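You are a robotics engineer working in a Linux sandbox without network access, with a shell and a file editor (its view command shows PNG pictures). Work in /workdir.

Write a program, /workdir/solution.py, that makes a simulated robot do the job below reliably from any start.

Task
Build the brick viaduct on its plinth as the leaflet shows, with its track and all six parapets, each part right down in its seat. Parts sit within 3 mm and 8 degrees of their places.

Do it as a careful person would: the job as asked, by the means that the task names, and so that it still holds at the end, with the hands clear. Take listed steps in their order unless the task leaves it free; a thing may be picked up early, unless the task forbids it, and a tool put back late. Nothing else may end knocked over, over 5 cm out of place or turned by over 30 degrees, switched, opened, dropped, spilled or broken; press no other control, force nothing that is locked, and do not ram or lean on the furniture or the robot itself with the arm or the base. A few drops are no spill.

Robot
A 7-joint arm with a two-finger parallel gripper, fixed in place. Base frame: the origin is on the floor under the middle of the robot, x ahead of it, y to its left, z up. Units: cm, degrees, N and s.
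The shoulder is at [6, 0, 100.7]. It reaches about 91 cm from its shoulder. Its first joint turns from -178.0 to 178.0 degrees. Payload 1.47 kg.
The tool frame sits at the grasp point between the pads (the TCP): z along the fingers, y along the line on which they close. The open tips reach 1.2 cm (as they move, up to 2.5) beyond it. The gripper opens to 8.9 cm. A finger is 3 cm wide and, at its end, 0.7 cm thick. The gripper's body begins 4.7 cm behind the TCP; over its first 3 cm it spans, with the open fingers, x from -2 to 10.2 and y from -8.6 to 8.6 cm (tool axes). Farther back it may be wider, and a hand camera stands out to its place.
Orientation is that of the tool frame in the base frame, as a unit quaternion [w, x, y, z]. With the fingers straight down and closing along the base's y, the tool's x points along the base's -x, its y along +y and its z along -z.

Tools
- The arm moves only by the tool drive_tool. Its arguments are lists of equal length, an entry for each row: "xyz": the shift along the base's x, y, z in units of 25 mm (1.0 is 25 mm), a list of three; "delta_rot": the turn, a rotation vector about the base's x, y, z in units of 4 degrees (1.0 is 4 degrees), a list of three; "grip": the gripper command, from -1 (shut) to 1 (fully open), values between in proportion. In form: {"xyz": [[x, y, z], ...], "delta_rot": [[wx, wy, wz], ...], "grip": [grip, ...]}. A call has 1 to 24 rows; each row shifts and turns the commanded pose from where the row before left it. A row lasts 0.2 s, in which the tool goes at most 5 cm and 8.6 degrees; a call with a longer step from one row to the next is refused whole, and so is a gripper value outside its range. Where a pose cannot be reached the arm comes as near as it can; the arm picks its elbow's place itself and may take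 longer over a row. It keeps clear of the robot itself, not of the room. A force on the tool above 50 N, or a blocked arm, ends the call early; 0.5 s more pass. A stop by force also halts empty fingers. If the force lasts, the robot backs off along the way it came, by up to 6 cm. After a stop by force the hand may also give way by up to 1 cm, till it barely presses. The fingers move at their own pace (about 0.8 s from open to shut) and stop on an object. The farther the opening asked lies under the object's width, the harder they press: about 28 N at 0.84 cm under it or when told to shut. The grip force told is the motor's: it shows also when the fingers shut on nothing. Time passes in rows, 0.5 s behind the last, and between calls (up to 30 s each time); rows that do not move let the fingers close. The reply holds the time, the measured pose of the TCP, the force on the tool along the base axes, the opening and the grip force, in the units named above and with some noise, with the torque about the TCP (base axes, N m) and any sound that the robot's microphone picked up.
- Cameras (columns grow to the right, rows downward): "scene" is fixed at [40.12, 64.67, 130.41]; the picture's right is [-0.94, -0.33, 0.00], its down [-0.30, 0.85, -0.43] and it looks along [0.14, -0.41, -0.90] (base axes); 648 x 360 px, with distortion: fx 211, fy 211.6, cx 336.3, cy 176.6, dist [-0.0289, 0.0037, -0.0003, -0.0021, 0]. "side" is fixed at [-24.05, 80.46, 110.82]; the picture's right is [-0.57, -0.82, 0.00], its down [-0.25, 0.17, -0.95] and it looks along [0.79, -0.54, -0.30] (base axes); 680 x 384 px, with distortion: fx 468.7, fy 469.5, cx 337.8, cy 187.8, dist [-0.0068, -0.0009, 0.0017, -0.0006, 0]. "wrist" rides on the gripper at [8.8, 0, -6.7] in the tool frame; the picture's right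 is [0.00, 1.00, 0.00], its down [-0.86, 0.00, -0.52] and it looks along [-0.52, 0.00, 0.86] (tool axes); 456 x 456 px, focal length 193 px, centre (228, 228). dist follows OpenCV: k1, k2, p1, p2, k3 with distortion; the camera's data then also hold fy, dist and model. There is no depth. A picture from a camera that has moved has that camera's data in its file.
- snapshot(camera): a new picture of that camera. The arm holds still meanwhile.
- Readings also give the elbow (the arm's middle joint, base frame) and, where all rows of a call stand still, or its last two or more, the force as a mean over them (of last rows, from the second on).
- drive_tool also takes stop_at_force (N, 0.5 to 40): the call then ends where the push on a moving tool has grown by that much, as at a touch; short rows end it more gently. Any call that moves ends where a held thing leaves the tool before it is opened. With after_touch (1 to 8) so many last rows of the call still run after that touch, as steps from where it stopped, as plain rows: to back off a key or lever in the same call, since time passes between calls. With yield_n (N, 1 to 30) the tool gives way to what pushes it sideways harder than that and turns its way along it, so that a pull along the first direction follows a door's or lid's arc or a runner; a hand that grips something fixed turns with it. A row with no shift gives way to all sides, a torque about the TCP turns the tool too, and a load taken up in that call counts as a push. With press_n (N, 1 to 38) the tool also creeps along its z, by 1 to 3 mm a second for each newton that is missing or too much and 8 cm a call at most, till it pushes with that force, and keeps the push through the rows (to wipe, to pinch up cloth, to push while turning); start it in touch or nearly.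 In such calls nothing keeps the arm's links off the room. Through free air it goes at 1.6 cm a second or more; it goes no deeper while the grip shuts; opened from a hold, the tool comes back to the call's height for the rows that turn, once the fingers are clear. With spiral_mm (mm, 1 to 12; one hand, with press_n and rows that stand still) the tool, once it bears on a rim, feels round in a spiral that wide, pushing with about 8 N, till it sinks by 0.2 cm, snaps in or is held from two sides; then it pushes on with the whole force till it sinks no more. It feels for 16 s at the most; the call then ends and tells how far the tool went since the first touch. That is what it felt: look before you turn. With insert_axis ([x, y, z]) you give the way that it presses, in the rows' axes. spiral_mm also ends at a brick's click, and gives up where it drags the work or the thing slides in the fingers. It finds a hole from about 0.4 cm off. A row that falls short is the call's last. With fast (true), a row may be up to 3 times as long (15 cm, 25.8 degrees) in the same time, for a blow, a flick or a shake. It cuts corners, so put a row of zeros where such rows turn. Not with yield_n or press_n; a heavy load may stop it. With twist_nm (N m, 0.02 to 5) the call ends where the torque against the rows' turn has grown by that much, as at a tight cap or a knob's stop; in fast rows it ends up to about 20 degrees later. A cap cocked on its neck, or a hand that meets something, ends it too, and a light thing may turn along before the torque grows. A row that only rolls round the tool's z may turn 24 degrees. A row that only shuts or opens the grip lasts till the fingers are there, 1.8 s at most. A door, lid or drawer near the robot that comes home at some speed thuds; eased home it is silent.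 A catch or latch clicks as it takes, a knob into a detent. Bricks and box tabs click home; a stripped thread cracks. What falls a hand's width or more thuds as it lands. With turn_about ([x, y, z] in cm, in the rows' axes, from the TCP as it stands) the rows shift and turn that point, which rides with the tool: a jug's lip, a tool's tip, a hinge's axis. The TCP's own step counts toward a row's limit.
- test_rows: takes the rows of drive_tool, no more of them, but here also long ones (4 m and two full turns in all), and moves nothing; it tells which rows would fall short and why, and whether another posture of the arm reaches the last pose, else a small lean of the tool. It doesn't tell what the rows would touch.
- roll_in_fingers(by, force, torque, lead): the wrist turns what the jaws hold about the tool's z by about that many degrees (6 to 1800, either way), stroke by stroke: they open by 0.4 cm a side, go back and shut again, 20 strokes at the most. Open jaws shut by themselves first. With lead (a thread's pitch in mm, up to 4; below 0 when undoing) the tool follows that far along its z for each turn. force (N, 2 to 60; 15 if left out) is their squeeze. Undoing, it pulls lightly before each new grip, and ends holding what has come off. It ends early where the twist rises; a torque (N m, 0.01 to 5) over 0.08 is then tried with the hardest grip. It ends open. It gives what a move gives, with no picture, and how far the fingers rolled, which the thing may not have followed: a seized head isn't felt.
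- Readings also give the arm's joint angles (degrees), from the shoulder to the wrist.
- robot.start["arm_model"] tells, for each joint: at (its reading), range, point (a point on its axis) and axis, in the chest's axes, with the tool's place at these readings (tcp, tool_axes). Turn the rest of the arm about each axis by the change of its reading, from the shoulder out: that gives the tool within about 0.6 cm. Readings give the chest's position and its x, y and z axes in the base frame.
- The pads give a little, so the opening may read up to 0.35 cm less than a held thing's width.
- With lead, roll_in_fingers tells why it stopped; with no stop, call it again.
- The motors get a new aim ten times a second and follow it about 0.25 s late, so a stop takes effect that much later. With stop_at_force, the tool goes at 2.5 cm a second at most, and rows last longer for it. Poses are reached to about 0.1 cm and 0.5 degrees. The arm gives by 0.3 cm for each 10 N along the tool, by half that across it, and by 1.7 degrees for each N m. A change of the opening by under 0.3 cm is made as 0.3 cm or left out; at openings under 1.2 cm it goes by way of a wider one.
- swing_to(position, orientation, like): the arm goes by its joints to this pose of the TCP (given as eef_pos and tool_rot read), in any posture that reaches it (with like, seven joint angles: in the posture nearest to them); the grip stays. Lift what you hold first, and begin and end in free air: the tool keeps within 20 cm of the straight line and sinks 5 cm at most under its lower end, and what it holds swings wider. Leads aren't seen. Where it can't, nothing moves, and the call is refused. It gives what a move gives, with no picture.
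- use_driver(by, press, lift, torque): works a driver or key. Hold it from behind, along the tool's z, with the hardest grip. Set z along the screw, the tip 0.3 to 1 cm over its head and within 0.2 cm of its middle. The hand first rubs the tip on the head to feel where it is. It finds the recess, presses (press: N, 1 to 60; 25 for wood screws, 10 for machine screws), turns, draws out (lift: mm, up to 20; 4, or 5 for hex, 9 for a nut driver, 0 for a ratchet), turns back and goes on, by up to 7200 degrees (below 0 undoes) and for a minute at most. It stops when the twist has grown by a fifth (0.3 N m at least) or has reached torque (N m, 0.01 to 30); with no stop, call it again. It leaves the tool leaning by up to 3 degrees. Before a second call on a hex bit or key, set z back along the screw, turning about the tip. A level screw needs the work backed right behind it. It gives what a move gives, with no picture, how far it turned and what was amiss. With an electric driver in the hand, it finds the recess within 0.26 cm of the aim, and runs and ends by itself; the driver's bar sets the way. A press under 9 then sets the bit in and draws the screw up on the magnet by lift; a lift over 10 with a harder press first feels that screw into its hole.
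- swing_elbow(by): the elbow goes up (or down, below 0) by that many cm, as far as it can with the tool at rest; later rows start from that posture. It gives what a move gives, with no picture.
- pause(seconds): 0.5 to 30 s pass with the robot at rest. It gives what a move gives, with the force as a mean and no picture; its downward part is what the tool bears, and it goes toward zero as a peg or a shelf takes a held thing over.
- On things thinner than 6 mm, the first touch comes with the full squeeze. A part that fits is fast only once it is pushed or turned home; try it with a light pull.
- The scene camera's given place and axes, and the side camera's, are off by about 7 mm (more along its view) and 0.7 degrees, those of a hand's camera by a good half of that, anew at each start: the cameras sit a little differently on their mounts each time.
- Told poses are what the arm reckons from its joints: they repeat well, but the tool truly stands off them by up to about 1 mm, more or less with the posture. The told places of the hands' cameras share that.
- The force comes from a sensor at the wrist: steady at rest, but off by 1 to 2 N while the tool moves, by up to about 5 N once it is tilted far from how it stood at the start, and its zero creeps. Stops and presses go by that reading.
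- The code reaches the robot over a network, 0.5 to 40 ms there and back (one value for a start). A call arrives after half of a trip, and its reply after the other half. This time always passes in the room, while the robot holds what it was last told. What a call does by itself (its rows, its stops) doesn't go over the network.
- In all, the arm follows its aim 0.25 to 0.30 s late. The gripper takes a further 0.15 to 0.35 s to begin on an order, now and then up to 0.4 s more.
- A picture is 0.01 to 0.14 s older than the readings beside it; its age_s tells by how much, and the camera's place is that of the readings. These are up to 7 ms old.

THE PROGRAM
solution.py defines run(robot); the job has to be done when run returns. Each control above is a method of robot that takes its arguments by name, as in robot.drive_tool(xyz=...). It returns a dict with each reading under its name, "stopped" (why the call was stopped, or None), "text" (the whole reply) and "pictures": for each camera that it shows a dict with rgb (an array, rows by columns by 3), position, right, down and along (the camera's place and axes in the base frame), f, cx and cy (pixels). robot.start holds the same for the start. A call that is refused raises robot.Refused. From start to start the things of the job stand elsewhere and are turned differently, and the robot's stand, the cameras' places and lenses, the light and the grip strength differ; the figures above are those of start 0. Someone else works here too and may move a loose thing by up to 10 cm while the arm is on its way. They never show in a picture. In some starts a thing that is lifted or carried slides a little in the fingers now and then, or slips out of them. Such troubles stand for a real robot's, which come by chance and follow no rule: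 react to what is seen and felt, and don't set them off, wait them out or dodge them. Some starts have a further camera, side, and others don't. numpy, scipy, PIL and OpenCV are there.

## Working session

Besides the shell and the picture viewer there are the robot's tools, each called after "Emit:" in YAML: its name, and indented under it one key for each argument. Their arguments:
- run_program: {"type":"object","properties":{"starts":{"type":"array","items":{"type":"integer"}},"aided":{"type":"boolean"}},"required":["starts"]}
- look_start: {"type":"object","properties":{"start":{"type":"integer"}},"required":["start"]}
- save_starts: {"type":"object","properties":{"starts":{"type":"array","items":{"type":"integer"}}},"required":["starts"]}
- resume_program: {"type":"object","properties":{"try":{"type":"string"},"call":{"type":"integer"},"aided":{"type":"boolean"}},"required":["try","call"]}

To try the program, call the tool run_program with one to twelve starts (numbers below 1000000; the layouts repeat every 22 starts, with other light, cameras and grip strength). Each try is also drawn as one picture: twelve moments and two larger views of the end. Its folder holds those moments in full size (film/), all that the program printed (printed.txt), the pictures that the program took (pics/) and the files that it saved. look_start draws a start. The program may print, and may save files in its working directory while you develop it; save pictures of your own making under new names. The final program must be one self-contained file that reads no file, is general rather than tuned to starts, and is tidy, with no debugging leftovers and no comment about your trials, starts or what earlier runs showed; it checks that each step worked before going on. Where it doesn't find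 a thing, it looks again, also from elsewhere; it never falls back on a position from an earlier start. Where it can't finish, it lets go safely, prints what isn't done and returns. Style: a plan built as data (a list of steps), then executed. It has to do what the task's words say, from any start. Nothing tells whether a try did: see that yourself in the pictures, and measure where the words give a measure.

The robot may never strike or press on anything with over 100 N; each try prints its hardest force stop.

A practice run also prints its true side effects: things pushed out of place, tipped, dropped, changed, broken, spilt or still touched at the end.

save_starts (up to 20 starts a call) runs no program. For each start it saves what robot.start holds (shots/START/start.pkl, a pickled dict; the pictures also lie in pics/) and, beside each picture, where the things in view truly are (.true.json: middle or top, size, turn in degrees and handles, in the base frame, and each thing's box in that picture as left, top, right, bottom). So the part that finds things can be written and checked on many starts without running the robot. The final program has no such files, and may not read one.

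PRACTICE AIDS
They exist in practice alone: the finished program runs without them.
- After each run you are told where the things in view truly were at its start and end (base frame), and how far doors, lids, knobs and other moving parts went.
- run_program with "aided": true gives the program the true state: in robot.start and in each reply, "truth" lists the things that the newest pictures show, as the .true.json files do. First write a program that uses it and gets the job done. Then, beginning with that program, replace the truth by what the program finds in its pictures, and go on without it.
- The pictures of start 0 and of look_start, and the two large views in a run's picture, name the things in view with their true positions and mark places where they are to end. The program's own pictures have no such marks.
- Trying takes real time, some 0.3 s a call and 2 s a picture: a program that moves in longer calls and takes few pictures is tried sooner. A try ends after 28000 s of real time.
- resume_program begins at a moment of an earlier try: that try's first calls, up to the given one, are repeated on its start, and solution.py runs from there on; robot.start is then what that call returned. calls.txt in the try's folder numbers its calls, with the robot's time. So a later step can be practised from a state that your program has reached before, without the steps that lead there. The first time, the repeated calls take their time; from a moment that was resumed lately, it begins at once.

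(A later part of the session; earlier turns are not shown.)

```bash
cd /workdir && ls && wc -l src/*.py via.py && cat solution.py && cat devrun.py && cat mk.sh
```

```text
__pycache__
big.py
cal.pkl
col.pkl
dev.py
devrun.py
dg.sh
ed.py
exp1.py
kin.py
lay.py
m
m1.py
m2.py
m3.py
meas.py
mk.sh
mont.py
n
o1.txt
o2.txt
pics
prof
q1.py
q2.py
q3.py
q4.py
rr.py
runs
shots
solution.py
src
src_v1
src_v2
start0
t1.py
t10.py
t11.py
t12.py
t13.py
t2.py
t3.py
t4.py
t5.py
t6.py
t7.py
t8.py
t9.py
tr.py
v
via.py
   124 src/a_geom.py
   165 src/b_kit.py
    33 src/c_hand.py
   242 src/d_view.py
   287 src/e_find.py
   227 src/f_arm.py
   147 src/g_world.py
   360 src/h_plan.py
   381 src/i_build.py
  1966 via.py
  3932 total
import sys; sys.path.insert(0,'/workdir')
import devrun, exp1
devrun.LIMITS.update(setbacks=30,sim=1100)
def run(robot): devrun.run(robot,lambda via,rec: exp1.main(via,rec,['parapet','deck','track','pier','arch','parapet','abutment','parapet','deck','track'],limit=1000))
"""dev wrapper: records calls, prints diagnostics"""
import sys,os,pickle,time,traceback,shutil
import numpy as np
KN={'viaduct abutment':'abutment','viaduct pier':'pier','viaduct arch':'arch','deck slab':'deck','viaduct track':'track','parapet wall':'parapet'}
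LIMITS={'setbacks':7,'sim':1300}
class Cap(Exception): pass
class Rec:
    def __init__(s,r): s.r=r; s.start=r.start; s.Refused=r.Refused; s.log=[]; s.truth=[]; s.t=0; s.n=0
    def __getattr__(s,name):
        def call(**k):
            s.n+=1
            if s.t-s.start['t']>LIMITS['sim']: raise Cap()
            try: out=getattr(s.r,name)(**k)
            except s.r.Refused as e: s.log.append((name,k,str(e))); s.note('REFUSED',name,str(e)[:150]); raise
            s.t=out.get('t',s.t)
            if out.get('stopped') and 'as was asked' not in out['stopped']: s.note('STOP',out['stopped'][:150])
            if name=='snapshot': s.truth=out.get('truth') or []
            s.log.append((name,k,out)); return out
        return call
    def note(s,*a):
        with open('diag.txt','a') as f: print('%4d %4.0f'%(s.n,s.t),*a,file=f)
def hook(via,rec):
    B={}; init=via.Builder.__init__
    def ini(self,robot): init(self,robot); B['b']=self
    via.Builder.__init__=ini
    r=lambda a,n=2:np.round(a,n).tolist()
    def loc(b):
        w=B['b'].world; l=via.invert(w.site)@b.pose
        return '%s(%.2f,%.2f,%.2f y%.0f t%.0f)'%(b.kind[:3],*via.apply(l,b.shape.middle),np.degrees(np.arctan2(l[1,0],l[0,0])),via.tilt_of(l[:3,2]))
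    def err(b):
        c=[t for t in rec.truth if KN.get(t['name'])==b.kind]
        if not c: return ''
        t=min(c,key=lambda t:np.linalg.norm(t['centre']-b.middle)); d=(b.middle-t['centre'])@B['b'].world.site[:3,:3]
        return 'e%s t%s'%(str(r(d)).replace(' ',''),t['tilt']) if np.linalg.norm(d)<3 else ''
    def dbg(what,*a):
        if not isinstance(what,str): rec.note('   confirm',loc(a[0]),r(what.quality(a[0])),err(a[0])); return
        if what=='hold':
            d=via.apply(a[1].pose,a[1].shape.middle)-via.apply(a[0].pose,a[0].shape.middle); rec.note('  hold',r(d),r(via.turn_between(a[0].pose,a[1].pose),1),r(a[2]),err(a[1].at(B['b'].hand.pose@a[1].pose)))
        elif what=='sight': rec.note('  sight',r(a[1].middle-a[0].middle),r(a[2]),err(a[1]))
        elif what=='insert': rec.note('  insert',a[1],'gap',r(a[2]),'seat',r((via.invert(B['b'].world.site@a[0].place)@a[4])[:2,3]))
        elif what=='judge': rec.note('  judge',loc(a[1]),r(a[2]),r(a[3]),err(a[1]))
        elif what=='plan':
            w=B['b'].world; rec.plans[rec.n]=dict(state(w),step=a[0].name,body=(a[1].kind,a[1].pose))
            t=a[2]
            if isinstance(t,via.Drag): rec.note('PLAN',a[0].name,loc(t.body),'drag',r(t.move@w.site[:3,:3],1)[:2],'t%.0f'%via.tilt_of(-t.tool[:3,2])); return
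            a=(a[0],t.body if t else a[1]); rec.note('PLAN',a[0].name,loc(a[1]),t and '%s cost %.1f w%.1f o%.1f t%.0f>%.0f sq%d'%('seat' if t.seats else loc(a[1].at(t.goal)),t.cost,t.grasp.width,t.opening,via.tilt_of(-(a[1].pose@t.grasp.pose)[:3,2]),via.tilt_of(-(t.goal@t.grasp.pose)[:3,2]),t.grasp.square))
        else: rec.note(what,*[loc(x) if hasattr(x,'kind') and hasattr(x,'pose') else x for x in a])
    via.DEBUG=dbg; rec.plans={}; rec.reviews={}
    def state(w): return dict(site=w.site,mount=w.mount,palette=w.palette,loose=[(b.kind,b.pose) for b in w.loose],seated={n:(b.kind,b.pose) for n,b in w.seated.items()})
    look=via.Hand.look; review=via.World.review
    def lk(self,mount): v=look(self,mount); v.call=rec.n; return v
    def rv(self,views,area,suspect=None):
        rec.reviews[rec.n]=dict(state(self),views=[v.call for v in views],area=area,suspect=suspect and (suspect.kind,suspect.pose))
        t=time.process_time(); review(self,views,area,suspect)
        if self.missing(): rec.note('MISSING',self.missing())
        rec.reviews[rec.n]['after']=[(b.kind,b.pose) for b in self.loose]
    via.Hand.look=lk; via.World.review=rv
    def pr(*a):
        (B.get('n',0)<6 or 'not done' in str(a)) and print(*a); rec.note('!!',*a); B['n']=B.get('n',0)+1
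        if B['n']>=LIMITS['setbacks']: raise Cap()
    via.print=pr
    return B
def run(robot,main=None):
    shutil.copy('/workdir/via.py','via_used.py'); sys.path.insert(0,os.getcwd()); import via_used as via
    rec=Rec(robot); B=hook(via,rec); t0=time.time()
    try: (main(via,rec) if main else via.run(rec))
    except Cap: print('CAP')
    except Exception: print(traceback.format_exc()[-900:]); rec.note(traceback.format_exc())
    finally:
        import cv2
        for _,_,o in rec.log:
            for p in (o.get('pictures') or {}).values() if isinstance(o,dict) else (): p['rgb']=cv2.imencode('.png',p['rgb'])[1]
        pickle.dump((robot.start,rec.log),open('rec.pkl','wb')); st=dict(robot.start); st.pop('pictures',None); pickle.dump((st,rec.plans,rec.reviews),open('states.pkl','wb'))
        print('calls',rec.n,'sim',round(rec.t),'real',round(time.time()-t0),'cpu',round(time.process_time()))
cat /workdir/src/[a-z]_*.py > /workdir/via.py
```

```bash
cd /workdir && cat src/a_geom.py src/b_kit.py src/c_hand.py
```

```text
"""Builds the brick viaduct: finds each part, turns it upright if need be, seats it, checks it.

Lengths are in cm. A pose is a 4x4 matrix in the base frame. The "site" is the frame of the kit's
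board: its origin lies on the board under the plinth's middle, x runs along the viaduct, y away
from the robot and z up. A part's frame has its origin in the middle of its foot.
"""
import contextlib
import functools
import itertools
from collections import Counter, namedtuple

import cv2
import numpy as np
from scipy.spatial.transform import Rotation

cv2.setNumThreads(1)
RANDOM = np.random.default_rng(0)

# ------------------------------------------------------------------------------------ geometry

X, Y, Z = np.eye(3)
CORNERS = np.array(list(itertools.product((0, 1), repeat=3)))


def frame(rotation=np.eye(3), position=(0, 0, 0)):
    pose = np.eye(4)
    pose[:3, :3], pose[:3, 3] = rotation, position
    return pose


def shift(*offset):
    return frame(position=np.ravel(offset))


def spin(axis, degrees=1.0):
    return frame(cv2.Rodrigues(np.radians(np.asarray(axis, float) * degrees))[0])


def invert(pose):
    return frame(pose[:3, :3].T, -pose[:3, 3] @ pose[:3, :3])


def apply(pose, points):
    return points @ pose[:3, :3].T + pose[:3, 3]


def about(point, motion):
    """The motion, carried out about a point instead of the origin."""
    return shift(point) @ motion @ shift(-np.asarray(point))


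def unit(vector):
    return vector / (np.linalg.norm(vector, axis=-1, keepdims=True) + 1e-12)


def turn_between(start, end):
    """The rotation vector, in degrees, that takes one pose's orientation to the other's."""
    return np.degrees(Rotation.from_matrix(end[:3, :3] @ start[:3, :3].T).as_rotvec())


def tilt_of(direction):
    return np.degrees(np.arccos(np.clip(direction[2], -1, 1)))


def aligning(source, target):
    """The least turn that takes one direction to another."""
    axis = np.cross(source, target)
    return spin(unit(axis), np.degrees(np.arctan2(np.linalg.norm(axis), source @ target)))


def box_corners(boxes):
    return boxes[..., :1, :] + CORNERS * (boxes[..., 1:, :] - boxes[..., :1, :])


def within(boxes, points):
    return ((points[:, None] > boxes[:, 0]) & (points[:, None] < boxes[:, 1])).all(2)


def hidden(boxes, points, eye):
    """Which of the points the boxes hide from the eye."""
    ray = eye - points
    ray[np.abs(ray) < 1e-9] = 1e-9
    enter, leave = 0.0, 1.0
    for axis in range(3):
        low, high = ((boxes[:, side, axis, None] - points[:, axis]) / ray[:, axis] for side in (0, 1))
        enter = np.maximum(enter, np.minimum(low, high))
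        leave = np.minimum(leave, np.maximum(low, high))
    return (leave > enter).any(0)


def solids(boxes, poses):
    """Boxes put at poses, as rows of middle, half sizes and the three axes."""
    poses = np.reshape(poses, (-1, 4, 4))
    rows = np.empty((len(poses), len(boxes), 5, 3))
    rows[:, :, 0] = np.einsum("pij,bj->pbi", poses[:, :3, :3], boxes.mean(1)) + poses[:, None, :3, 3]
    rows[:, :, 1] = (boxes[:, 1] - boxes[:, 0]) / 2
    rows[:, :, 2:] = poses[:, None, :3, :3].transpose(0, 1, 3, 2)
    return rows.reshape(-1, 5, 3)


def clearance(these, those, enough=3.0):
    """The least gap between two sets of solids, by separating axes; below zero they overlap."""
    def bounds(rows, margin):
        extent = np.einsum("na,nai->in", rows[:, 1], np.abs(rows[:, 2:])) + margin
        return np.ascontiguousarray([rows[:, 0].T - extent, rows[:, 0].T + extent])

    def gap_along(axes):
        gap = np.abs(axes @ (a[:, 0] - b[:, 0])[..., None])
        for rows in (a, b):
            gap -= np.abs(axes @ rows[:, 2:].transpose(0, 2, 1)) @ rows[:, 1, :, None]
        return gap[..., 0]

    (low, high), (other_low, other_high) = bounds(these, enough)[..., None], bounds(those, 0)[:, :, None]
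    i, j = np.nonzero(((low < other_high) & (high > other_low)).all(0))
    a, b = these[i], those[j]
    gaps = gap_along(np.concatenate([a[:, 2:], b[:, 2:]], 1)).max(1)
    a, b, gaps = (rows[gaps < enough] for rows in (a, b, gaps))
    if not len(gaps):
        return enough
    crossed = np.cross(a[:, 2:, None], b[:, None, 2:]).reshape(-1, 9, 3)
    skew = np.where(np.linalg.norm(crossed, axis=2) > 1e-3, gap_along(unit(crossed)), -np.inf)
    return min(enough, np.maximum(gaps, skew.max(1)).min())


# ------------------------------------------------------------------------------------- the kit

BOARD, GRAVEL, BRICK, STONE, TABLE, WOOD, GRASS = range(7)
BOARD_THICKNESS = 1.2
BOARD_X, BOARD_Y = (-43.0, 43.0), (-20.5, 11.5)
TABLE_FRONT = -25.0


def block(x, y, z, material=BRICK):
    """One box; a single number stands for a span from minus to plus that much."""
    spans = [sorted(span) if np.ndim(span) else (-span, span) for span in (x, y, z)]
    return [(np.transpose(spans), material)]


def pair(x, y, z, material=BRICK):
    """A box and its mirror image across y = 0."""
    return block(x, y, z, material) + block(x, np.negative(y), z, material)


def holed(length, width, z, holes, material):
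    """A slab with holes, each given as (x of its middle, half length, half width)."""
    blocks, start = [], -length
    for middle, half, wide in holes:
        blocks += block((start, middle - half), width, z, material)
        blocks += pair((middle - half, middle + half), (wide, width), z, material)
        start = middle + half
    return blocks + block((start, length), width, z, material)


class Shape:
    """A union of boxes, with sample points along its edges and on its skin."""

    def __init__(self, blocks, step=0.4):
        self.boxes = np.array([box for box, _ in blocks], float)
        self.materials = np.array([material for _, material in blocks])
        self.hull = np.array([self.boxes[:, 0].min(0), self.boxes[:, 1].max(0)])
        self.middle, self.size = self.hull.mean(0), self.hull[1] - self.hull[0]
        self.corners = box_corners(self.boxes).reshape(-1, 3)
        self.step, self.edges = step, self._edge_samples(step)
        self.skin, self.fine_skin = self._skin_samples(600), self._skin_samples(6000)

    def material_at(self, points):
        hits = within(self.boxes, points)
        return np.where(hits.any(1), self.materials[hits.argmax(1)], -1)

    def _edge_samples(self, step):
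        """Rows of point, direction and the way out of the body."""
        rows = []
        for (low, high), axis in itertools.product(self.boxes, range(3)):
            along, first, second = np.roll(np.eye(3), -axis, 0)
            count = max(1, round((high - low)[axis] / step))
            share = (np.arange(count)[:, None] + 0.5) / count * along
            points = low + (high - low) * np.vstack([share + c for c in CORNERS if not c[axis]])
            quarters = np.array([first + second, first - second, -first - second, second - first])
            around = np.array([self.material_at(points + 0.004 * q) for q in quarters]).T
            filled = (around >= 0).sum(1)
            seam = (filled == 2) & (np.where(around >= 0, around, GRASS).min(1) < around.max(1))
            out = unit((around < 0) @ quarters)
            rows.append(np.stack([points, 0 * points + along, out], 1)[(filled % 2 == 1) | seam])
        rows = np.concatenate(rows)
        return rows[np.unique(rows[:, :2].round(2).reshape(-1, 6), axis=0, return_index=True)[1]]

    def _skin_samples(self, tries):
        """Points, normals, materials, and the area that each point stands for."""
        sizes = self.boxes[:, 1] - self.boxes[:, 0]
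        areas = (sizes.prod(1, keepdims=True) / sizes).ravel()
        box, axis = np.divmod(np.searchsorted(np.cumsum(areas), (np.arange(tries) + 0.5) / tries * areas.sum()), 3)
        share = (np.arange(tries)[:, None] * (0.8191725, 0.6710436, 0.5497005) + 0.5) % 1
        side = np.arange(tries) % 2
        share[np.arange(tries), axis] = side
        points, normals = self.boxes[box, 0] + share * sizes[box], np.eye(3)[axis] * (2 * side[:, None] - 1)
        outer = self.material_at(points + 0.004 * normals) < 0
        return points[outer], normals[outer], self.materials[box][outer], 2 * areas.sum() / tries


def arch_shape(length=4.14, width=2.0, radius=3.62):
    steps = np.linspace(0, radius, 7)
    blocks = holed(length, width, (4.35, 4.8), [(0, 2.0, 1.18)], BRICK) + block(length, width, (radius, 4.35))
    for low, high in zip(steps, steps[1:]):
        for side in (-1, 1):
            blocks += block((side * np.sqrt(radius ** 2 - low ** 2), side * length), width, (low, high))
    shape = Shape(blocks)
    x, y, z = shape.edges[:, 0].T
    stepped = (z > 0.01) & (z < 4.0) & (np.abs(x) < length - 0.01)
    vault = [[(radius * np.cos(a), side * width, radius * np.sin(a)), (-np.sin(a), 0, np.cos(a)),
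              unit(np.array([-np.cos(a), side, -np.sin(a)]))]
             for a in np.linspace(0.1, np.pi - 0.1, 26) for side in (-1, 1)]
    shape.edges = np.concatenate([shape.edges[~stepped], vault])
    return shape


SHAPES = {
    "abutment": Shape(
        block(2.0, 2.45, (0, 6.15)) + block((-2.0, 1.15), 2.45, (6.15, 10.9))
        + pair((1.15, 2.0), (2.1, 2.45), (6.15, 10.9)) + block((-2.0, 0.85), 2.45, (10.9, 11.5), STONE)
        + block((-2.0, 0.85), 1.25, (11.5, 12.0), GRAVEL) + pair((-2.0, 0.85), (0.44, 0.56), (12.0, 12.27), GRAVEL)
        + pair((-2.0, 0.85), (2.0, 2.6), (11.5, 12.88))
        + pair((-2.0, 0.85), (2.0, 2.6), (12.88, 12.9), STONE), 0.5),
    "pier": Shape(
        block(1.0, 2.45, (0, 6.15)) + pair(1.0, (2.08, 2.45), (6.15, 10.9)) + block(0.25, 2.08, (6.15, 10.9)), 0.5),
    "arch": arch_shape(),
    "deck": Shape(
        block(1.95, 1.1, (0, 0.4), STONE) + block(4.46, 2.8, (0.4, 0.8), STONE)
        + block(4.46, 1.3, (0.8, 0.95), STONE)
        + pair(4.46, (1.3, 2.03), (0.8, 1.2), STONE) + pair(4.46, (2.57, 2.8), (0.8, 1.2), STONE)
        + pair((4.0, 4.46), (2.03, 2.57), (0.8, 1.2), STONE) + pair((-4.0, -4.46), (2.03, 2.57), (0.8, 1.2), STONE)),
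    "track": Shape(block(6.73, 1.25, (0, 0.57), GRAVEL) + pair(6.73, (0.44, 0.56), (0.57, 0.8), GRAVEL)),
    "parapet": Shape(
        block(4.0, 0.25, (0, 0.4)) + block(4.39, 0.29, (0.4, 1.68)) + block(4.39, 0.29, (1.68, 1.7), STONE), 0.3),
}

SOCKETS = [(-14.5, 2.02, 2.46), (-4.5, 1.02, 2.46), (4.5, 1.02, 2.46), (14.5, 2.02, 2.46)]
LAWN = Shape(holed(17.8, 5.0, (1.4, 2.2), SOCKETS, GRASS), 0.6)
PLINTH = Shape(holed(17.8, 5.0, (1.4, 2.2), SOCKETS, GRASS) + block(18.0, 5.2, (0, 1.4)), 0.6)
RACK = Shape(holed(10.8, 0.8, (0, 0.7), [(-5.9, 4.05, 0.3), (5.9, 4.05, 0.3)], WOOD))
STAND = Shape(block(0.4, 1.8, (0, 0.7), WOOD))
BOARD_TILES = Shape([tile for xs in itertools.pairwise(np.linspace(*BOARD_X, 9))
                     for ys in itertools.pairwise(np.linspace(*BOARD_Y, 4))
                     for tile in block(xs, ys, (-0.01, 0), BOARD)], 5)
LEAFLET, LEAFLET_POSE = np.array([[(-22, 0, 0), (23, 12, 34)]]), shift(0, 14.5, -BOARD_THICKNESS) @ spin(X, -30)


class Body:
    """A shape at a pose."""

    def __init__(self, shape, pose, kind=None):
        self.shape, self.pose, self.kind = shape, pose, kind

    def at(self, pose):
        return Body(self.shape, pose, self.kind)

    @property
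    def middle(self):
        return apply(self.pose, self.shape.middle)

    @property
    def bottom(self):
        return apply(self.pose, self.shape.corners)[:, 2].min()

    def hull(self):
        return solids(self.shape.hull[None], self.pose)

    def solids(self):
        return solids(self.shape.boxes, self.pose)

    def ways_round(self):
        """The poses in which a part looks and fits the same."""
        return [self] if self.kind == "abutment" else [self, self.at(self.pose @ spin(Z, 180))]

    def distance(self, other):
        """How far the same corner of two poses lies apart at most."""
        corners = box_corners(self.shape.hull)
        return np.linalg.norm(apply(self.pose, corners) - apply(other.pose, corners), axis=1).max()


def part(kind, pose):
    return Body(SHAPES[kind], pose, kind)


def fixtures(site):
    """What is fast to the board: the parapet racks, the track stands and the plinth."""
    return ([Body(RACK, site @ shift(31.5, y, 0)) for y in (-9, -13, -17)]
            + [Body(STAND, site @ shift(x, -15.5, 0)) for x in (-12.5, -4.5, 4.5, 12.5)] + [Body(PLINTH, site)])


# ------------------------------------------------------------------------------------ the hand

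OPEN = 8.89
CAMERA_MOUNT = frame(np.array([(0, 1, 0), (-0.8557, 0, -0.5174), (-0.5174, 0, 0.8557)]).T, (8.66, 0, -6.76))


def tip_reach(opening):
    """How far the finger tips stand beyond the TCP; the linkage swings them out as they shut."""
    return np.sqrt(5.5 ** 2 - (opening / 2 - 0.9) ** 2) - 3.0


def finger_boxes(opening, shut=None):
    """The fingers and their links, or the room they sweep between two openings."""
    shut = opening if shut is None else shut
    inner, outer, tip, root = shut / 2, opening / 2, tip_reach(shut), tip_reach(opening)
    blocks = (pair(1.5, (inner, outer + 0.78), (root - 1.0, tip))
              + pair(1.5, (inner, outer + 1.15), (root - 3.0, tip - 1.0))
              + pair(1.6, (inner, outer + 2.6), (root - 4.4, root - 3.0))
              + pair(1.8, (0, outer + 4.2), (-8.0, root - 4.4)))
    return np.array([box for box, _ in blocks])


PALM_BOXES = np.array([box for box, _ in
                       block(2.6, 5.3, (-7.7, -4.7)) + block(3.9, 5.4, (-15, -7.7))
                       + block((0, 10.4), 1.6, (-11.5, -4.7)) + block((-5.2, 0), 2.2, (-12.7, -8.1))
                       + block(4.8, 6.5, (-30, -15))])


@functools.cache
def hand_boxes(opening, shut=None):
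    return np.concatenate([finger_boxes(opening, shut), PALM_BOXES])
```

```bash
cd /workdir && cat src/d_view.py
```

```text
# ------------------------------------------------------------------------------------ pictures

def read_map(image, pixels):
    pixels = pixels.astype(np.float32)
    return cv2.remap(image, pixels[..., 0], pixels[..., 1], cv2.INTER_CUBIC, borderMode=cv2.BORDER_REPLICATE)


class View:
    """A picture with its camera, and the maps that the searches read."""

    def __init__(self, picture, camera, tool=None, opening=OPEN):
        rgb = np.ascontiguousarray(picture["rgb"])
        self.camera, self.tool = camera, tool
        self.lens = np.array([(picture["f"], 0, picture["cx"] - 0.5),
                              (0, picture.get("fy", picture["f"]), picture["cy"] - 0.5), (0, 0, 1)])
        if picture.get("dist") is not None:
            rgb = cv2.undistort(rgb, self.lens, np.asarray(picture["dist"], float))
        self.height, self.width = rgb.shape[:2]
        smooth = cv2.GaussianBlur(rgb.astype(np.float32), (0, 0), 0.6)
        self.tone = np.sqrt(smooth + 8)
        logs = np.log(cv2.GaussianBlur(smooth, (0, 0), 0.5) + 2)
        self.chroma = (logs[..., 0] - logs[..., 1]) + 1j * (logs[..., 1] - logs[..., 2])
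        self.trust = np.clip((smooth[..., 1] - 12) / 30, 0, 1)
        slope = (cv2.Sobel(self.tone, -1, 1, 0) + 1j * cv2.Sobel(self.tone, -1, 0, 1)) / 8
        grain = (slope ** 2).sum(2) / ((np.abs(slope) ** 2).sum(2) + 0.3 ** 2)
        self.grain = cv2.GaussianBlur(grain.real, (0, 0), 0.8) + 1j * cv2.GaussianBlur(grain.imag, (0, 0), 0.8)
        self.free = np.zeros(rgb.shape[:2], np.uint8)
        self.free[4:-4, 4:-4] = 1
        if tool is not None:
            self._mask_hand(opening)

    def _mask_hand(self, opening):
        boxes = finger_boxes(opening)
        boxes[:, 0, 2] = np.maximum(boxes[:, 0, 2], -6)
        for corners in box_corners(boxes):
            self.fill(self.free, apply(self.tool, corners), 0)
        self.free[int(self.lens[1, 2] + 0.7 * self.lens[1, 1]):] = 0
        self.free = cv2.erode(self.free, np.ones((5, 5)))

    @property
    def eye(self):
        return self.camera[:3, 3]

    def projection(self):
        return self.lens @ invert(self.camera)[:3]

    def project(self, points):
        rays = apply(self.projection(), points)
        return rays[..., :2] / np.maximum(rays[..., 2:], 1e-3), rays[..., 2]

    def pixels_under(self, poses, points):
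        """Rows and columns of the points at each of the poses; what is out of view lands on the rim."""
        matrices = (self.projection() @ poses).astype(np.float32)
        rays = matrices[:, :, :3] @ points.T.astype(np.float32) + matrices[:, :, 3:]
        pixels = rays[:, :2] / np.maximum(rays[:, 2:], 1e-3) + 0.5
        return pixels[:, 1].clip(0, self.height - 1).astype(int), pixels[:, 0].clip(0, self.width - 1).astype(int)

    def at(self, image, points):
        return image[self.pixels_under(np.eye(4)[None], points)][0]

    def shows(self, points):
        return self.at(self.free, points) > 0

    def fill(self, image, corners, value):
        pixels, depth = self.project(corners)
        if depth.min() > 1:
            cv2.fillConvexPoly(image, cv2.convexHull(np.int32(pixels * 8 + 0.5)), int(value), cv2.LINE_8, 3)

    def flatten(self, image, plane, size):
        """The image as it lies on a plane, whose pose is scaled to take cells to places."""
        return cv2.warpPerspective(image, self.projection() @ plane[:, (0, 1, 3)], size,
                                   flags=cv2.INTER_LINEAR | cv2.WARP_INVERSE_MAP)

    def unhidden(self, body, points, others):
        """Which points, given in the body's frame, show in the picture."""
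        world = apply(body.pose, points)
        seen = self.shows(world)
        for other in [body] + self.in_front(body, others):
            back = invert(other.pose)
            seen[seen] = ~hidden(other.shape.boxes, apply(back, world[seen]), apply(back, self.eye))
        return seen

    def in_front(self, body, others):
        """The others that may hide some of the body."""
        middle, reach = body.middle, np.linalg.norm(body.shape.size) / 2
        line, near = self.eye - middle, []
        for other in others:
            offset = other.middle - middle
            off_line = offset - line * np.clip(offset @ line / (line @ line), 0, 1)
            if np.linalg.norm(off_line) < reach + np.linalg.norm(other.shape.size) / 2:
                near.append(other)
        return near

    def edges_of(self, body, others=(), outline=False):
        """The body's edge points that show, and the normal to each edge in the picture."""
        points, along, out = body.shape.edges.transpose(1, 0, 2)
        seen = self.unhidden(body, points + 0.02 * out, others)
        if outline:
            to_eye = unit(apply(invert(body.pose), self.eye) - points)
            seen &= np.abs((out * to_eye).sum(1)) < np.abs((np.cross(out, along) * to_eye).sum(1))
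        points, along = points[seen], along[seen]
        run = self.project(apply(body.pose, points + 0.01 * along))[0] - self.project(apply(body.pose, points))[0]
        return points, unit(run)[:, ::-1] * (-1, 1), np.linalg.norm(run, axis=1) * 100

    def find_edges(self, image, pixels, normals, radius):
        """How far along each normal the nearest clear step in the image lies, and how clear it is."""
        steps = np.arange(-radius - 1, radius + 1.01, 0.5)
        lines = pixels[:, None] + steps[:, None] * normals[:, None]
        sideways = normals[:, None, ::-1] * (-1.5, 1.5)
        profile = sum(read_map(image, lines + side * sideways) for side in (-1, 0, 1)) / 3
        profile = profile.reshape(*lines.shape[:2], -1)
        slope, steps = np.linalg.norm(profile[:, 2:] - profile[:, :-2], axis=2), steps[1:-1]
        before, here, after = slope[:, :-2], slope[:, 1:-1], slope[:, 2:]
        merit = ((here >= after) & (here > before)) * np.minimum(here, 0.8) * np.exp(-1.4 * (steps[1:-1] / radius) ** 2)
        pick = np.arange(len(pixels)), merit.argmax(1)
        before, here, after = before[pick], here[pick], after[pick]
        offset = steps[pick[1] + 1] + 0.25 * (before - after) / np.minimum(before - 2 * here + after, -1e-6)
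        found = merit[pick] > 0
        return np.where(found, offset, 0), found * np.clip((here - 0.1) / 0.4, 0, 1)


def fixed_view(picture):
    return View(picture, frame(np.column_stack([picture[axis] for axis in ("right", "down", "along")]),
                               picture["position"]))


def edge_equations(view, body, others, radius, image=None):
    """Weighted normal equations' rows for a small motion of the body, in the base frame."""
    points, normals, _ = view.edges_of(body, others, outline=image is not None)
    if not len(points):
        return np.zeros((0, 3)), np.zeros((0, 3)), np.zeros(0), np.zeros(0)
    world = apply(body.pose, points)
    pixels, depth = view.project(world)
    offset, clear = view.find_edges(view.tone if image is None else image, pixels, normals, radius)
    rows = view.projection()[:, :3]
    pull = (normals @ rows[:2] - (normals * pixels).sum(1)[:, None] * rows[2]) / depth[:, None]
    return world, pull, offset, clear


def twist(step):
    return shift(step[:3]) @ spin(np.degrees(step[3:]))


FREE = (1, 1, 1, 15, 15, 15)
LEVEL = (1, 1, 0.005, 0.05, 0.05, 15)


def fit_edges(body, views, others=(), slack=FREE, axes=np.eye(3), radii=(3, 2, 2, 1.5, 1.5)):
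    """Draws the body's edges onto those in the pictures.

    slack tells how far (cm and degrees, along and about the axes) it is expected to be off.
    Returns the body and the share of its visible edges that the pictures bear out.
    """
    basis = np.kron(np.eye(2), axes)
    prior = basis @ np.diag(1 / np.r_[slack[:3], np.radians(slack[3:])] ** 2) @ basis.T
    moved, support = np.zeros(6), 0.0
    for radius in radii:
        world, pull, offset, clear = map(np.concatenate, zip(*(edge_equations(v, body, others, radius) for v in views)))
        if len(world) < 8:
            return body, 0.0
        rows = np.hstack([pull, np.cross(world - body.middle, pull)])
        step = np.zeros(6)
        for _ in range(3):
            weight = clear / (1 + ((offset - rows @ step) * 3 / radius) ** 2)
            step = np.linalg.solve((rows.T * weight) @ rows + prior, rows.T @ (weight * offset) - prior @ moved)
        moved += step
        body = body.at(about(body.middle, twist(step)) @ body.pose)
        support = np.mean(np.minimum(2 * clear, 1) * np.exp(-((offset - rows @ step) / 0.9) ** 2))
    return body, support


def green_of(view):
    lean = view.chroma.imag - view.chroma.real
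    return np.clip((lean - 0.25) / 0.25, 0, 1) * (view.chroma.real < 0.14) * view.free


def spot_plinth(views, middle, span, heights, cell):
    """The best match of a green slab flanked by blue: its site frame and the match, 0 to 1."""
    size = int(2 * span / cell)
    across = np.arange(-int(22 / cell), int(22 / cell) + 1) * cell
    colours = [np.dstack([green_of(v), (v.chroma.real < -0.04) * (v.chroma.imag < 0) * v.free, v.free])
               .astype(np.float32) for v in views]
    best = (-1, None)
    for height in heights:
        plane = shift(middle[0] - span, middle[1] - span, height) @ np.diag([cell, cell, 1, 1])
        total = sum(view.flatten(image, plane, (size, size)) for view, image in zip(views, colours))
        green, blue = (total[..., i] / np.maximum(total[..., 2], 1) for i in (0, 1))
        for yaw in np.radians(np.arange(0, 180, 3)):
            u = np.abs(across * np.cos(yaw) + across[:, None] * np.sin(yaw))
            v = np.abs(across[:, None] * np.cos(yaw) - across * np.sin(yaw))
            slab, flanks = (u < 17.8) & (v < 5), (u < 18) & (v > 6.5) & (v < 10)
            border = (u < 20.5) & (v < 8) & ~slab
            match = (cv2.filter2D(green, -1, slab / slab.sum() - border / border.sum(), borderType=0)
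                     + 0.5 * cv2.filter2D(blue, -1, flanks / flanks.sum(), borderType=0)) / 1.3
            _, score, _, (column, row) = cv2.minMaxLoc(match)
            if score > best[0]:
                best = (score, shift(apply(plane, np.array([column, row, -2.2]))) @ spin(Z, np.degrees(yaw)))
    score, site = best
    return (site if site[:2, 1] @ site[:2, 3] > 0 else site @ spin(Z, 180)), score


def calibrate(site, views, height=None):
    """Fits the plinth and the camera's seat on the hand together, and corrects the views."""
    if height is not None:
        site = shift(0, 0, height - site[2, 3]) @ site
    lawns = [cv2.GaussianBlur(3 * green_of(view).astype(np.float32), (0, 0), 1) for view in views]
    prior = np.diag(1 / np.array([3, 3, 3 if height is None else 1e-4, 1e-5, 1e-5, 0.1] + [0.5] * 3 + [0.01] * 3) ** 2)
    moved = np.zeros(12)
    for radius in (14, 10, 7, 5, 4, 3, 2, 2, 1.5, 1.5):
        parts = []
        for view, lawn in zip(views, lawns):
            rough = radius > 3
            world, pull, offset, clear = edge_equations(
                view, Body(LAWN if rough else PLINTH, site), (), radius, lawn if rough else None)
            turn = view.camera[:3, :3]
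            parts.append((np.hstack([pull, np.cross(world - site[:3, 3], pull),
                                     -pull @ turn, -np.cross(world - view.eye, pull) @ turn]), offset, clear))
        rows, offset, clear = map(np.concatenate, zip(*parts))
        step = np.zeros(12)
        for _ in range(4):
            weight = clear / (1 + ((offset - rows @ step) * 3 / radius) ** 2)
            step = np.linalg.solve((rows.T * weight) @ rows + prior, rows.T @ (weight * offset) - prior @ moved)
        moved += step
        site = about(site[:3, 3], twist(step[:6])) @ site
        for view in views:
            view.camera = view.camera @ twist(step[6:])
    support = np.mean(np.minimum(2 * clear, 1) * np.exp(-((offset - rows @ step) / 0.9) ** 2))
    return site, invert(views[0].tool) @ views[0].camera, support


def pose_of(reading):
    w, x, y, z = reading["tool_rot"]
    return frame(Rotation.from_quat([x, y, z, w]).as_matrix(), reading["eef_pos"])


def wrist_view(picture, reading, mount):
    """The picture's own axes give the tool's turn more finely than the reading does."""
    axes = np.column_stack([picture[axis] for axis in ("right", "down", "along")])
    tool = frame(Rotation.from_matrix(axes @ CAMERA_MOUNT[:3, :3].T).as_matrix(), reading["eef_pos"])
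    return View(picture, tool @ mount, tool, reading["width"])
```

```bash
cd /workdir && cat src/e_find.py
```

```text
# ------------------------------------------------------------------------------- finding parts

AREA = np.array([(-62.0, -24.0), (62.0, 18.0)])
HUES = np.array([0, 0.25 + 0.255j, 0.48 + 0.36j, 0.28 + 0.42j, 0, 0.38 + 0.56j, 0.03 + 1j])
LEVELS = (-BOARD_THICKNESS, 0.0, 0.7, 2.2)
FACES = [np.eye(4), spin(X, 90), spin(Y, 90)]


def palette_of(site, views):
    """The chroma of each material in this light, from that of the board, the lawn and the table."""
    def median(xs, ys, z):
        points = apply(site, np.array(list(itertools.product(xs, ys, [z])), float))
        seen = np.concatenate([view.at(view.chroma, points[view.shows(points)]) for view in views])
        return np.median(seen.real) + 1j * np.median(seen.imag)

    board = median(range(-17, 18, 2), (-11, -9, -7, 7, 9), 0)
    palette = board + HUES * abs(median(range(-17, 18, 2), (-4, 4), 2.2) - board)
    palette[TABLE] = median((-49, -47, -45, 45, 47, 49), range(-22, 12, 2), -BOARD_THICKNESS)
    return palette


def levelled(body, height):
    """The body set flat on its lowest face at that height."""
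    axes = body.pose[:3, :3]
    up = np.abs(axes[2]).argmax()
    body = body.at(about(body.middle, aligning(axes[:, up] * np.sign(axes[2, up]), Z)) @ body.pose)
    return body.at(shift(0, 0, height - body.bottom) @ body.pose)


def turned_over(body):
    """The poses that fill the same room as the body's but differ from it."""
    axes = (X, Y, Z) if body.kind == "abutment" else (X,)
    return [body.at(body.pose @ about(body.shape.middle, spin(axis, 180))) for axis in axes]


def plausible(body, colour, support):
    """A parapet's thin sides take on the colour of what is near them."""
    return colour > (-0.35 if body.kind == "parapet" else 0.2) and support > 0.45


class Ground:
    """The height, in the site, of what loose parts can rest on."""
    CELL = 0.05

    def __init__(self, site, bodies):
        self.to_cells = np.diag([1 / self.CELL, 1 / self.CELL, 1, 1]) @ shift(*-AREA[0], 0) @ invert(site)
        heights = np.full(np.int32((AREA[1] - AREA[0]) / self.CELL)[::-1], -BOARD_THICKNESS, np.float32)
        boxes = [apply(self.to_cells @ body.pose, corners) for body in [Body(BOARD_TILES, site)] + list(bodies)
                 for corners in box_corners(body.shape.boxes)]
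        for corners in sorted(boxes, key=lambda box: box[:, 2].max()):
            cv2.fillConvexPoly(heights, cv2.convexHull(np.int32(corners[:, :2])), corners[:, 2].max())
        self.lowest, self.highest = cv2.erode(heights, np.ones((7, 7))), cv2.dilate(heights, np.ones((7, 7)))

    def allow_for(self, body):
        """Lets things rest on a loose part, too."""
        corners, top = apply(self.to_cells @ body.pose, box_corners(body.shape.hull)), np.zeros_like(self.highest, np.uint8)
        cv2.fillConvexPoly(top, cv2.convexHull(np.int32(corners[:, :2])), 1)
        self.highest[top > 0] = np.maximum(self.highest[top > 0], corners[:, 2].max())

    def height_at(self, x, y):
        column, row = np.int32((np.clip((x, y), AREA[0], AREA[1] - 1) - AREA[0]) / self.CELL)
        return round(float(self.lowest[row, column]), 2)

    def misfit(self, shape, poses):
        """How far the shape floats or is sunk at each of the poses."""
        matrices = self.to_cells @ poses
        x, y, z = (matrices[:, :3, :3] @ shape.edges[::2, 0].T + matrices[:, :3, 3:]).transpose(1, 0, 2)
        cells = y.astype(int).clip(0, len(self.lowest) - 1), x.astype(int).clip(0, self.lowest.shape[1] - 1)
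        return np.maximum((self.lowest[cells] - z).max(1), (z - self.highest[cells]).min(1)).clip(0)


class Evidence:
    """Tells for each pixel how much better a part's material fits it than what is known to be there."""

    def __init__(self, views, site, palette, fixed, grounded=True):
        self.views, self.site, self.palette, self.known = views, site, palette, list(fixed)
        self.gains, self.best_views = {view: self._gain_of(view) for view in views}, {}
        self.ground = Ground(site, fixed) if grounded else None
        self.slots = [part("parapet", site @ shift(x, y, 0.3)) for x in (25.6, 37.4) for y in (-9, -13, -17)]

    def _paint(self, view):
        paint = np.full(view.free.shape, 255, np.uint8)
        for x, y in itertools.product(range(-64, 64, 8), range(-24, 24, 8)):
            view.fill(paint, apply(self.site, CORNERS * (8, 8, 0) + (x, y, -BOARD_THICKNESS)), TABLE)
        for x, z in itertools.product(range(-24, 24, 8), range(-2, 30, 4)):
            view.fill(paint, apply(self.site @ LEAFLET_POSE, CORNERS * (8, 0, 4) + (x, 0, z)), 255)
        boxes = [(apply(body.pose, corners), material) for body in [Body(BOARD_TILES, self.site)] + self.known
                 for corners, material in zip(box_corners(body.shape.boxes), body.shape.materials)]
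        for corners, material in sorted(boxes, key=lambda box: box[0][:, 2].max()):
            view.fill(paint, corners, material)
        return paint

    def _gain_of(self, view):
        redder = np.maximum(view.chroma.real - self.palette[BRICK].real - 0.03, 0)
        chroma = (view.chroma - redder * (1 + 0.16j)).astype(np.complex64)
        noise = 1.5 / view.tone[..., 1] ** 2

        def likeness(colour, spread):
            return np.exp(-0.5 * (np.abs(chroma - colour) / (spread + noise)) ** 2)

        paint = self._paint(view)
        colours = self.palette.astype(np.complex64)
        first, second = (colours[np.minimum(change(paint, np.ones((3, 3))), GRASS)] for change in (cv2.erode, cv2.dilate))
        blend = np.clip(((chroma - first) * np.conj(second - first)).real / (np.abs(second - first) ** 2 + 1e-6), 0, 1)
        behind = np.where(paint <= GRASS, 0.25 + likeness(first + blend * (second - first), 0.03), 1)
        gain = np.zeros((STONE + 1, *paint.shape), np.float32)
        for material in (GRAVEL, BRICK, STONE):
            fit = 0.1 + likeness(colours[material], 0.07 if material == BRICK else 0.05)
            gain[material] = (fit - behind) / (fit + behind) * view.trust * view.free
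        gain[BOARD] = view.free
        return gain

    def explain(self, body):
        """Takes the pixels of a body that has been found out of the evidence."""
        self.known.append(body)
        self.ground.allow_for(body)
        for view, gain in self.gains.items():
            covered = np.zeros_like(view.free)
            for corners in box_corners(body.shape.boxes):
                view.fill(covered, apply(body.pose, corners), 1)
            gain[:, cv2.dilate(covered, np.ones((3, 3))) > 0] = 0

    def views_on(self, body):
        """The few views that show most of the place where the body is."""
        cell = tuple(np.round(body.middle[:2] / 6))
        if cell not in self.best_views:
            points = np.r_[6 * np.array(cell), self.site[2, 3]] + np.vstack([CORNERS * 8, CORNERS * 4 + 2]) - (4, 4, 0)
            self.best_views[cell] = sorted(self.views, key=lambda view: -(
                view.shows(points) / np.linalg.norm(points - view.eye, axis=1) ** 2).sum())[:6]
        return self.best_views[cell]

    def weigh(self, body, poses):
        """For poses near the body's: the colour evidence, the area seen and the edge evidence."""
        points, normals, materials, area = body.shape.skin
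        colour, seen, lines = np.zeros((3, len(poses)))
        for view in self.views_on(body):
            gain = self.gains[view]
            to_eye = np.einsum("nji,nj->ni", poses[:, :3, :3], view.eye - poses[:, :3, 3]) - body.shape.middle
            front = ~hidden(body.shape.boxes, points + 0.01 * normals, apply(invert(body.pose), view.eye))
            facing = area * np.maximum(unit(to_eye) @ normals[front].T, 0)
            rows, columns = view.pixels_under(poses, points[front])
            colour += (gain[materials[front], rows, columns] * facing).sum(1)
            seen += (gain[BOARD, rows, columns] * facing).sum(1)
            edge, across, _ = view.edges_of(body)
            rows, columns = view.pixels_under(poses, edge)
            lines += ((view.grain[rows, columns] * gain[BOARD, rows, columns]) @ (across @ (1, -1j)) ** 2).real
        return colour, seen, lines * body.shape.step

    def score(self, body, poses=None):
        poses = body.pose[None] if poses is None else poses
        colour, seen, lines = self.weigh(body, poses)
        misfit = (self.ground.misfit(body.shape, poses) - 0.15).clip(0, 2) if self.ground else 0
        return colour + 0.15 * lines - 0.4 * seen * misfit

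    def seeds(self, kind, area, count, cell=0.4):
        """Rough poses where the pictures agree on something of the part's colour and size."""
        shape = SHAPES[kind]
        size = tuple(np.int32((area[1] - area[0]) / cell))
        images = [cv2.merge([gain[np.unique(shape.materials)].max(0), gain[BOARD]]) for gain in self.gains.values()]

        @functools.cache
        def layer(z):
            plane = self.site @ shift(*area[0], z) @ np.diag([cell, cell, 1, 1])
            total = sum(view.flatten(image, plane, size) for view, image in zip(self.views, images))
            return total[..., 0] / (total[..., 1] + 1)

        heights, across, found = np.arange(-0.9, 30, 0.6), np.arange(-18, 19) * cell, []
        for face, level in itertools.product(FACES, {*LEVELS, self.ground.height_at(0, 1.6)}):
            length, width, height = np.abs(face[:3, :3]) @ shape.size
            if height > 4 * min(length, width) and kind != "pier":
                continue
            slab = np.mean([layer(z) for z in heights[(heights > level) & (heights < level + max(height, 0.7))]], 0)
            matches = np.array([cv2.filter2D(slab, -1, np.float32(
                (np.abs(across * np.cos(yaw) + across[:, None] * np.sin(yaw)) < length / 2)
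                & (np.abs(across[:, None] * np.cos(yaw) - across * np.sin(yaw)) < width / 2)))
                for yaw in np.radians(range(0, 180, 10))]) * cell ** 2 / (length * width)
            best = matches.max(0)
            for row, column in zip(*np.nonzero((best > 0.02) & (best == cv2.dilate(best, np.ones((7, 7)))))):
                place = np.r_[area[0] + cell * np.array([column, row]), level + height / 2]
                if level < 1 or (np.abs(place[:2]) < PLINTH.hull[1, :2]).all():
                    turn = spin(Z, 10 * matches[:, row, column].argmax()) @ face
                    found.append((best[row, column], part(kind, self.site @ shift(place) @ turn @ shift(-shape.middle))))
        found = [body for _, body in sorted(found, key=lambda item: -item[0])[:12 * count]]
        chosen = []
        for body in sorted(found, key=lambda body: -self.score(body)[0]):
            if sum(np.linalg.norm(body.middle - other.middle) < 3 for other in chosen) < 2:
                chosen.append(body)
        return chosen[:2 * count]

    def search(self, body, pivot=None, reach=0.6, rounds=6):
        """Climbs to the best pose near a rough one; with a pivot, only across and about that axis."""
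        lever = np.linalg.norm(body.shape.size * (1 - np.eye(3)), axis=1) / 2
        axis = np.arange(3) == pivot
        spread = np.diag(np.r_[np.ones(3), 1 / lever] * reach * (np.r_[~axis, axis] if axis.any() else 1)) ** 2
        for _ in range(rounds):
            steps = RANDOM.multivariate_normal(np.zeros(6), spread, 60 if axis.any() else 150)
            motions = np.tile(np.eye(4), (len(steps), 1, 1))
            motions[:, :3, :3], motions[:, :3, 3] = Rotation.from_rotvec(steps[:, 3:]).as_matrix(), steps[:, :3]
            scores = self.score(body, body.pose @ about(body.shape.middle, motions))
            best = steps[np.argsort(-scores)[:len(steps) // 10]]
            body = body.at(body.pose @ about(body.shape.middle, twist(best.mean(0))))
            spread = 0.25 * spread + 0.75 * best.T @ best / len(best)
        return body

    def settle(self, body):
        """Fits the edges, either way up, and flat on whatever it may stand on if that fits as well."""
        views = self.views_on(body)
        ways = sorted([body] + turned_over(body), key=lambda way: -self.score(way)[0] * (1 + 0.05 * way.pose[2, 2]))[:2]
        ways += [self.search(way, rounds=10) for way in ways]
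        fits = [fit_edges(way, views, self.known, radii=(2, 1.5, 1.5)) for way in ways]
        flats = []
        for (way, _), level in itertools.product(fits, LEVELS):
            flat = levelled(way, self.site[2, 3] + level)
            if (flat.distance(way) < 0.9 and self.ground.misfit(flat.shape, flat.pose[None])[0] < 0.06
                    and all(flat.distance(other) > 0.15 for other in flats)):
                flats.append(flat)
        for flat in flats:
            flat, support = fit_edges(flat, views, self.known, LEVEL, radii=(2, 1.5, 1.5))
            fits.append((flat, support + 0.1))
        for slot in self.slots:
            if body.kind == "parapet" and abs(body.pose[2, 2]) > 0.9 and np.linalg.norm(slot.middle - body.middle) < 1:
                flat, support = fit_edges(slot, views, self.known, np.multiply(LEVEL, 0.1), radii=(2, 1.5))
                fits.append((flat, support + 0.2))

        def merit(fit):
            colour, seen, _ = self.weigh(fit[0], fit[0].pose[None])
            misfit = self.ground.misfit(body.shape, fit[0].pose[None])[0]
            return fit[1] + 0.5 * colour[0] / (seen[0] + 1e-6) - 0.5 * max(misfit - 0.12, 0) + 0.08 * fit[0].pose[2, 2]
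        return max(fits, key=merit)[0]

    def quality(self, body):
        """How well the colours and the edges bear a body out, each from 0 to 1, and the area seen."""
        colour, seen, _ = self.weigh(body, body.pose[None])
        support = fit_edges(body, self.views_on(body), self.known, (0.01,) * 6, radii=(2,))[1]
        return colour[0] / (0.6 * seen[0] + 1e-6), support, seen[0]

    def belies(self, body):
        """Whether the place of a body is in plain view, and the body is not there."""
        colour, support, seen = self.quality(body)
        if DEBUG: DEBUG('seen', body, round(colour, 2), round(support, 2), round(seen / np.sort(body.shape.size)[1:].prod(), 1))
        return seen > 2 * np.sort(body.shape.size)[1:].prod() and not plausible(body, colour, support)

    def leanings(self, body):
        """The best two poses found from starts at which the part leans, as it may on something else."""
        axes = [axis for axis in body.pose[:3, :3].T if abs(axis[2]) < 0.8]
        starts = [way.at(about(way.middle, spin(axis, tilt)) @ way.pose)
                  for way in [body] + turned_over(body) * (body.kind == "abutment") for axis in axes for tilt in (-22, 22)]
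        return sorted((self.search(start, reach=0.9, rounds=8) for start in starts), key=lambda way: -self.score(way)[0])[:2]

    def confirm(self, *rivals):
        """The best of these readings of one thing, if the pictures bear it out; it then counts as known."""
        readings = sorted(map(self.settle, rivals), key=lambda body: -self.score(body)[0])
        colour, support, _ = self.quality(readings[0])
        if support < 0.6 and colour > 0.05:
            readings += [self.settle(way) for reading in readings[:2] for way in self.leanings(reading)]
        body = max(readings, key=lambda body: self.score(body)[0] * (0.5 + self.quality(body)[1]))
        colour, support, seen = self.quality(body)
        if DEBUG: DEBUG(self, body)
        if plausible(body, colour, support) and seen > body.shape.size.max():
            self.explain(body)
            return body
        return None

    def find(self, missing, area, likely):
        """Looks for the missing kinds, also at likely poses: big parts before parapets, the plainest first."""
        found = []
        for group in ([kind for kind in missing if kind != "parapet"], [kind for kind in missing if kind == "parapet"]):
            wanted = None
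            while group and len(group) != wanted:
                wanted = len(group)
                rough = [self.search(seed, np.abs(seed.pose[2, :3]).argmax()) for kind in sorted(set(group))
                         for seed in self.seeds(kind, area, group.count(kind) + 1)] + self.slots + likely
                while rough := [body for body in rough if body.kind in group
                                and all(clearance(body.hull(), other.hull()) > -0.4 for other in found)]:
                    scores, rough = zip(*sorted(((self.score(body)[0], body) for body in rough), key=lambda pair: -pair[0]))
                    if scores[0] < 0:
                        break
                    rivals = [rough[0]] + [body for score, body in zip(scores[1:], rough[1:]) if score > 0.4 * scores[0]
                                           and clearance(body.hull(), rough[0].hull()) < -0.4][:3]
                    rough = [body for body in rough if body not in rivals]
                    if body := self.confirm(*rivals):
                        found.append(body)
                        group.remove(body.kind)
        return found

DEBUG=None
```

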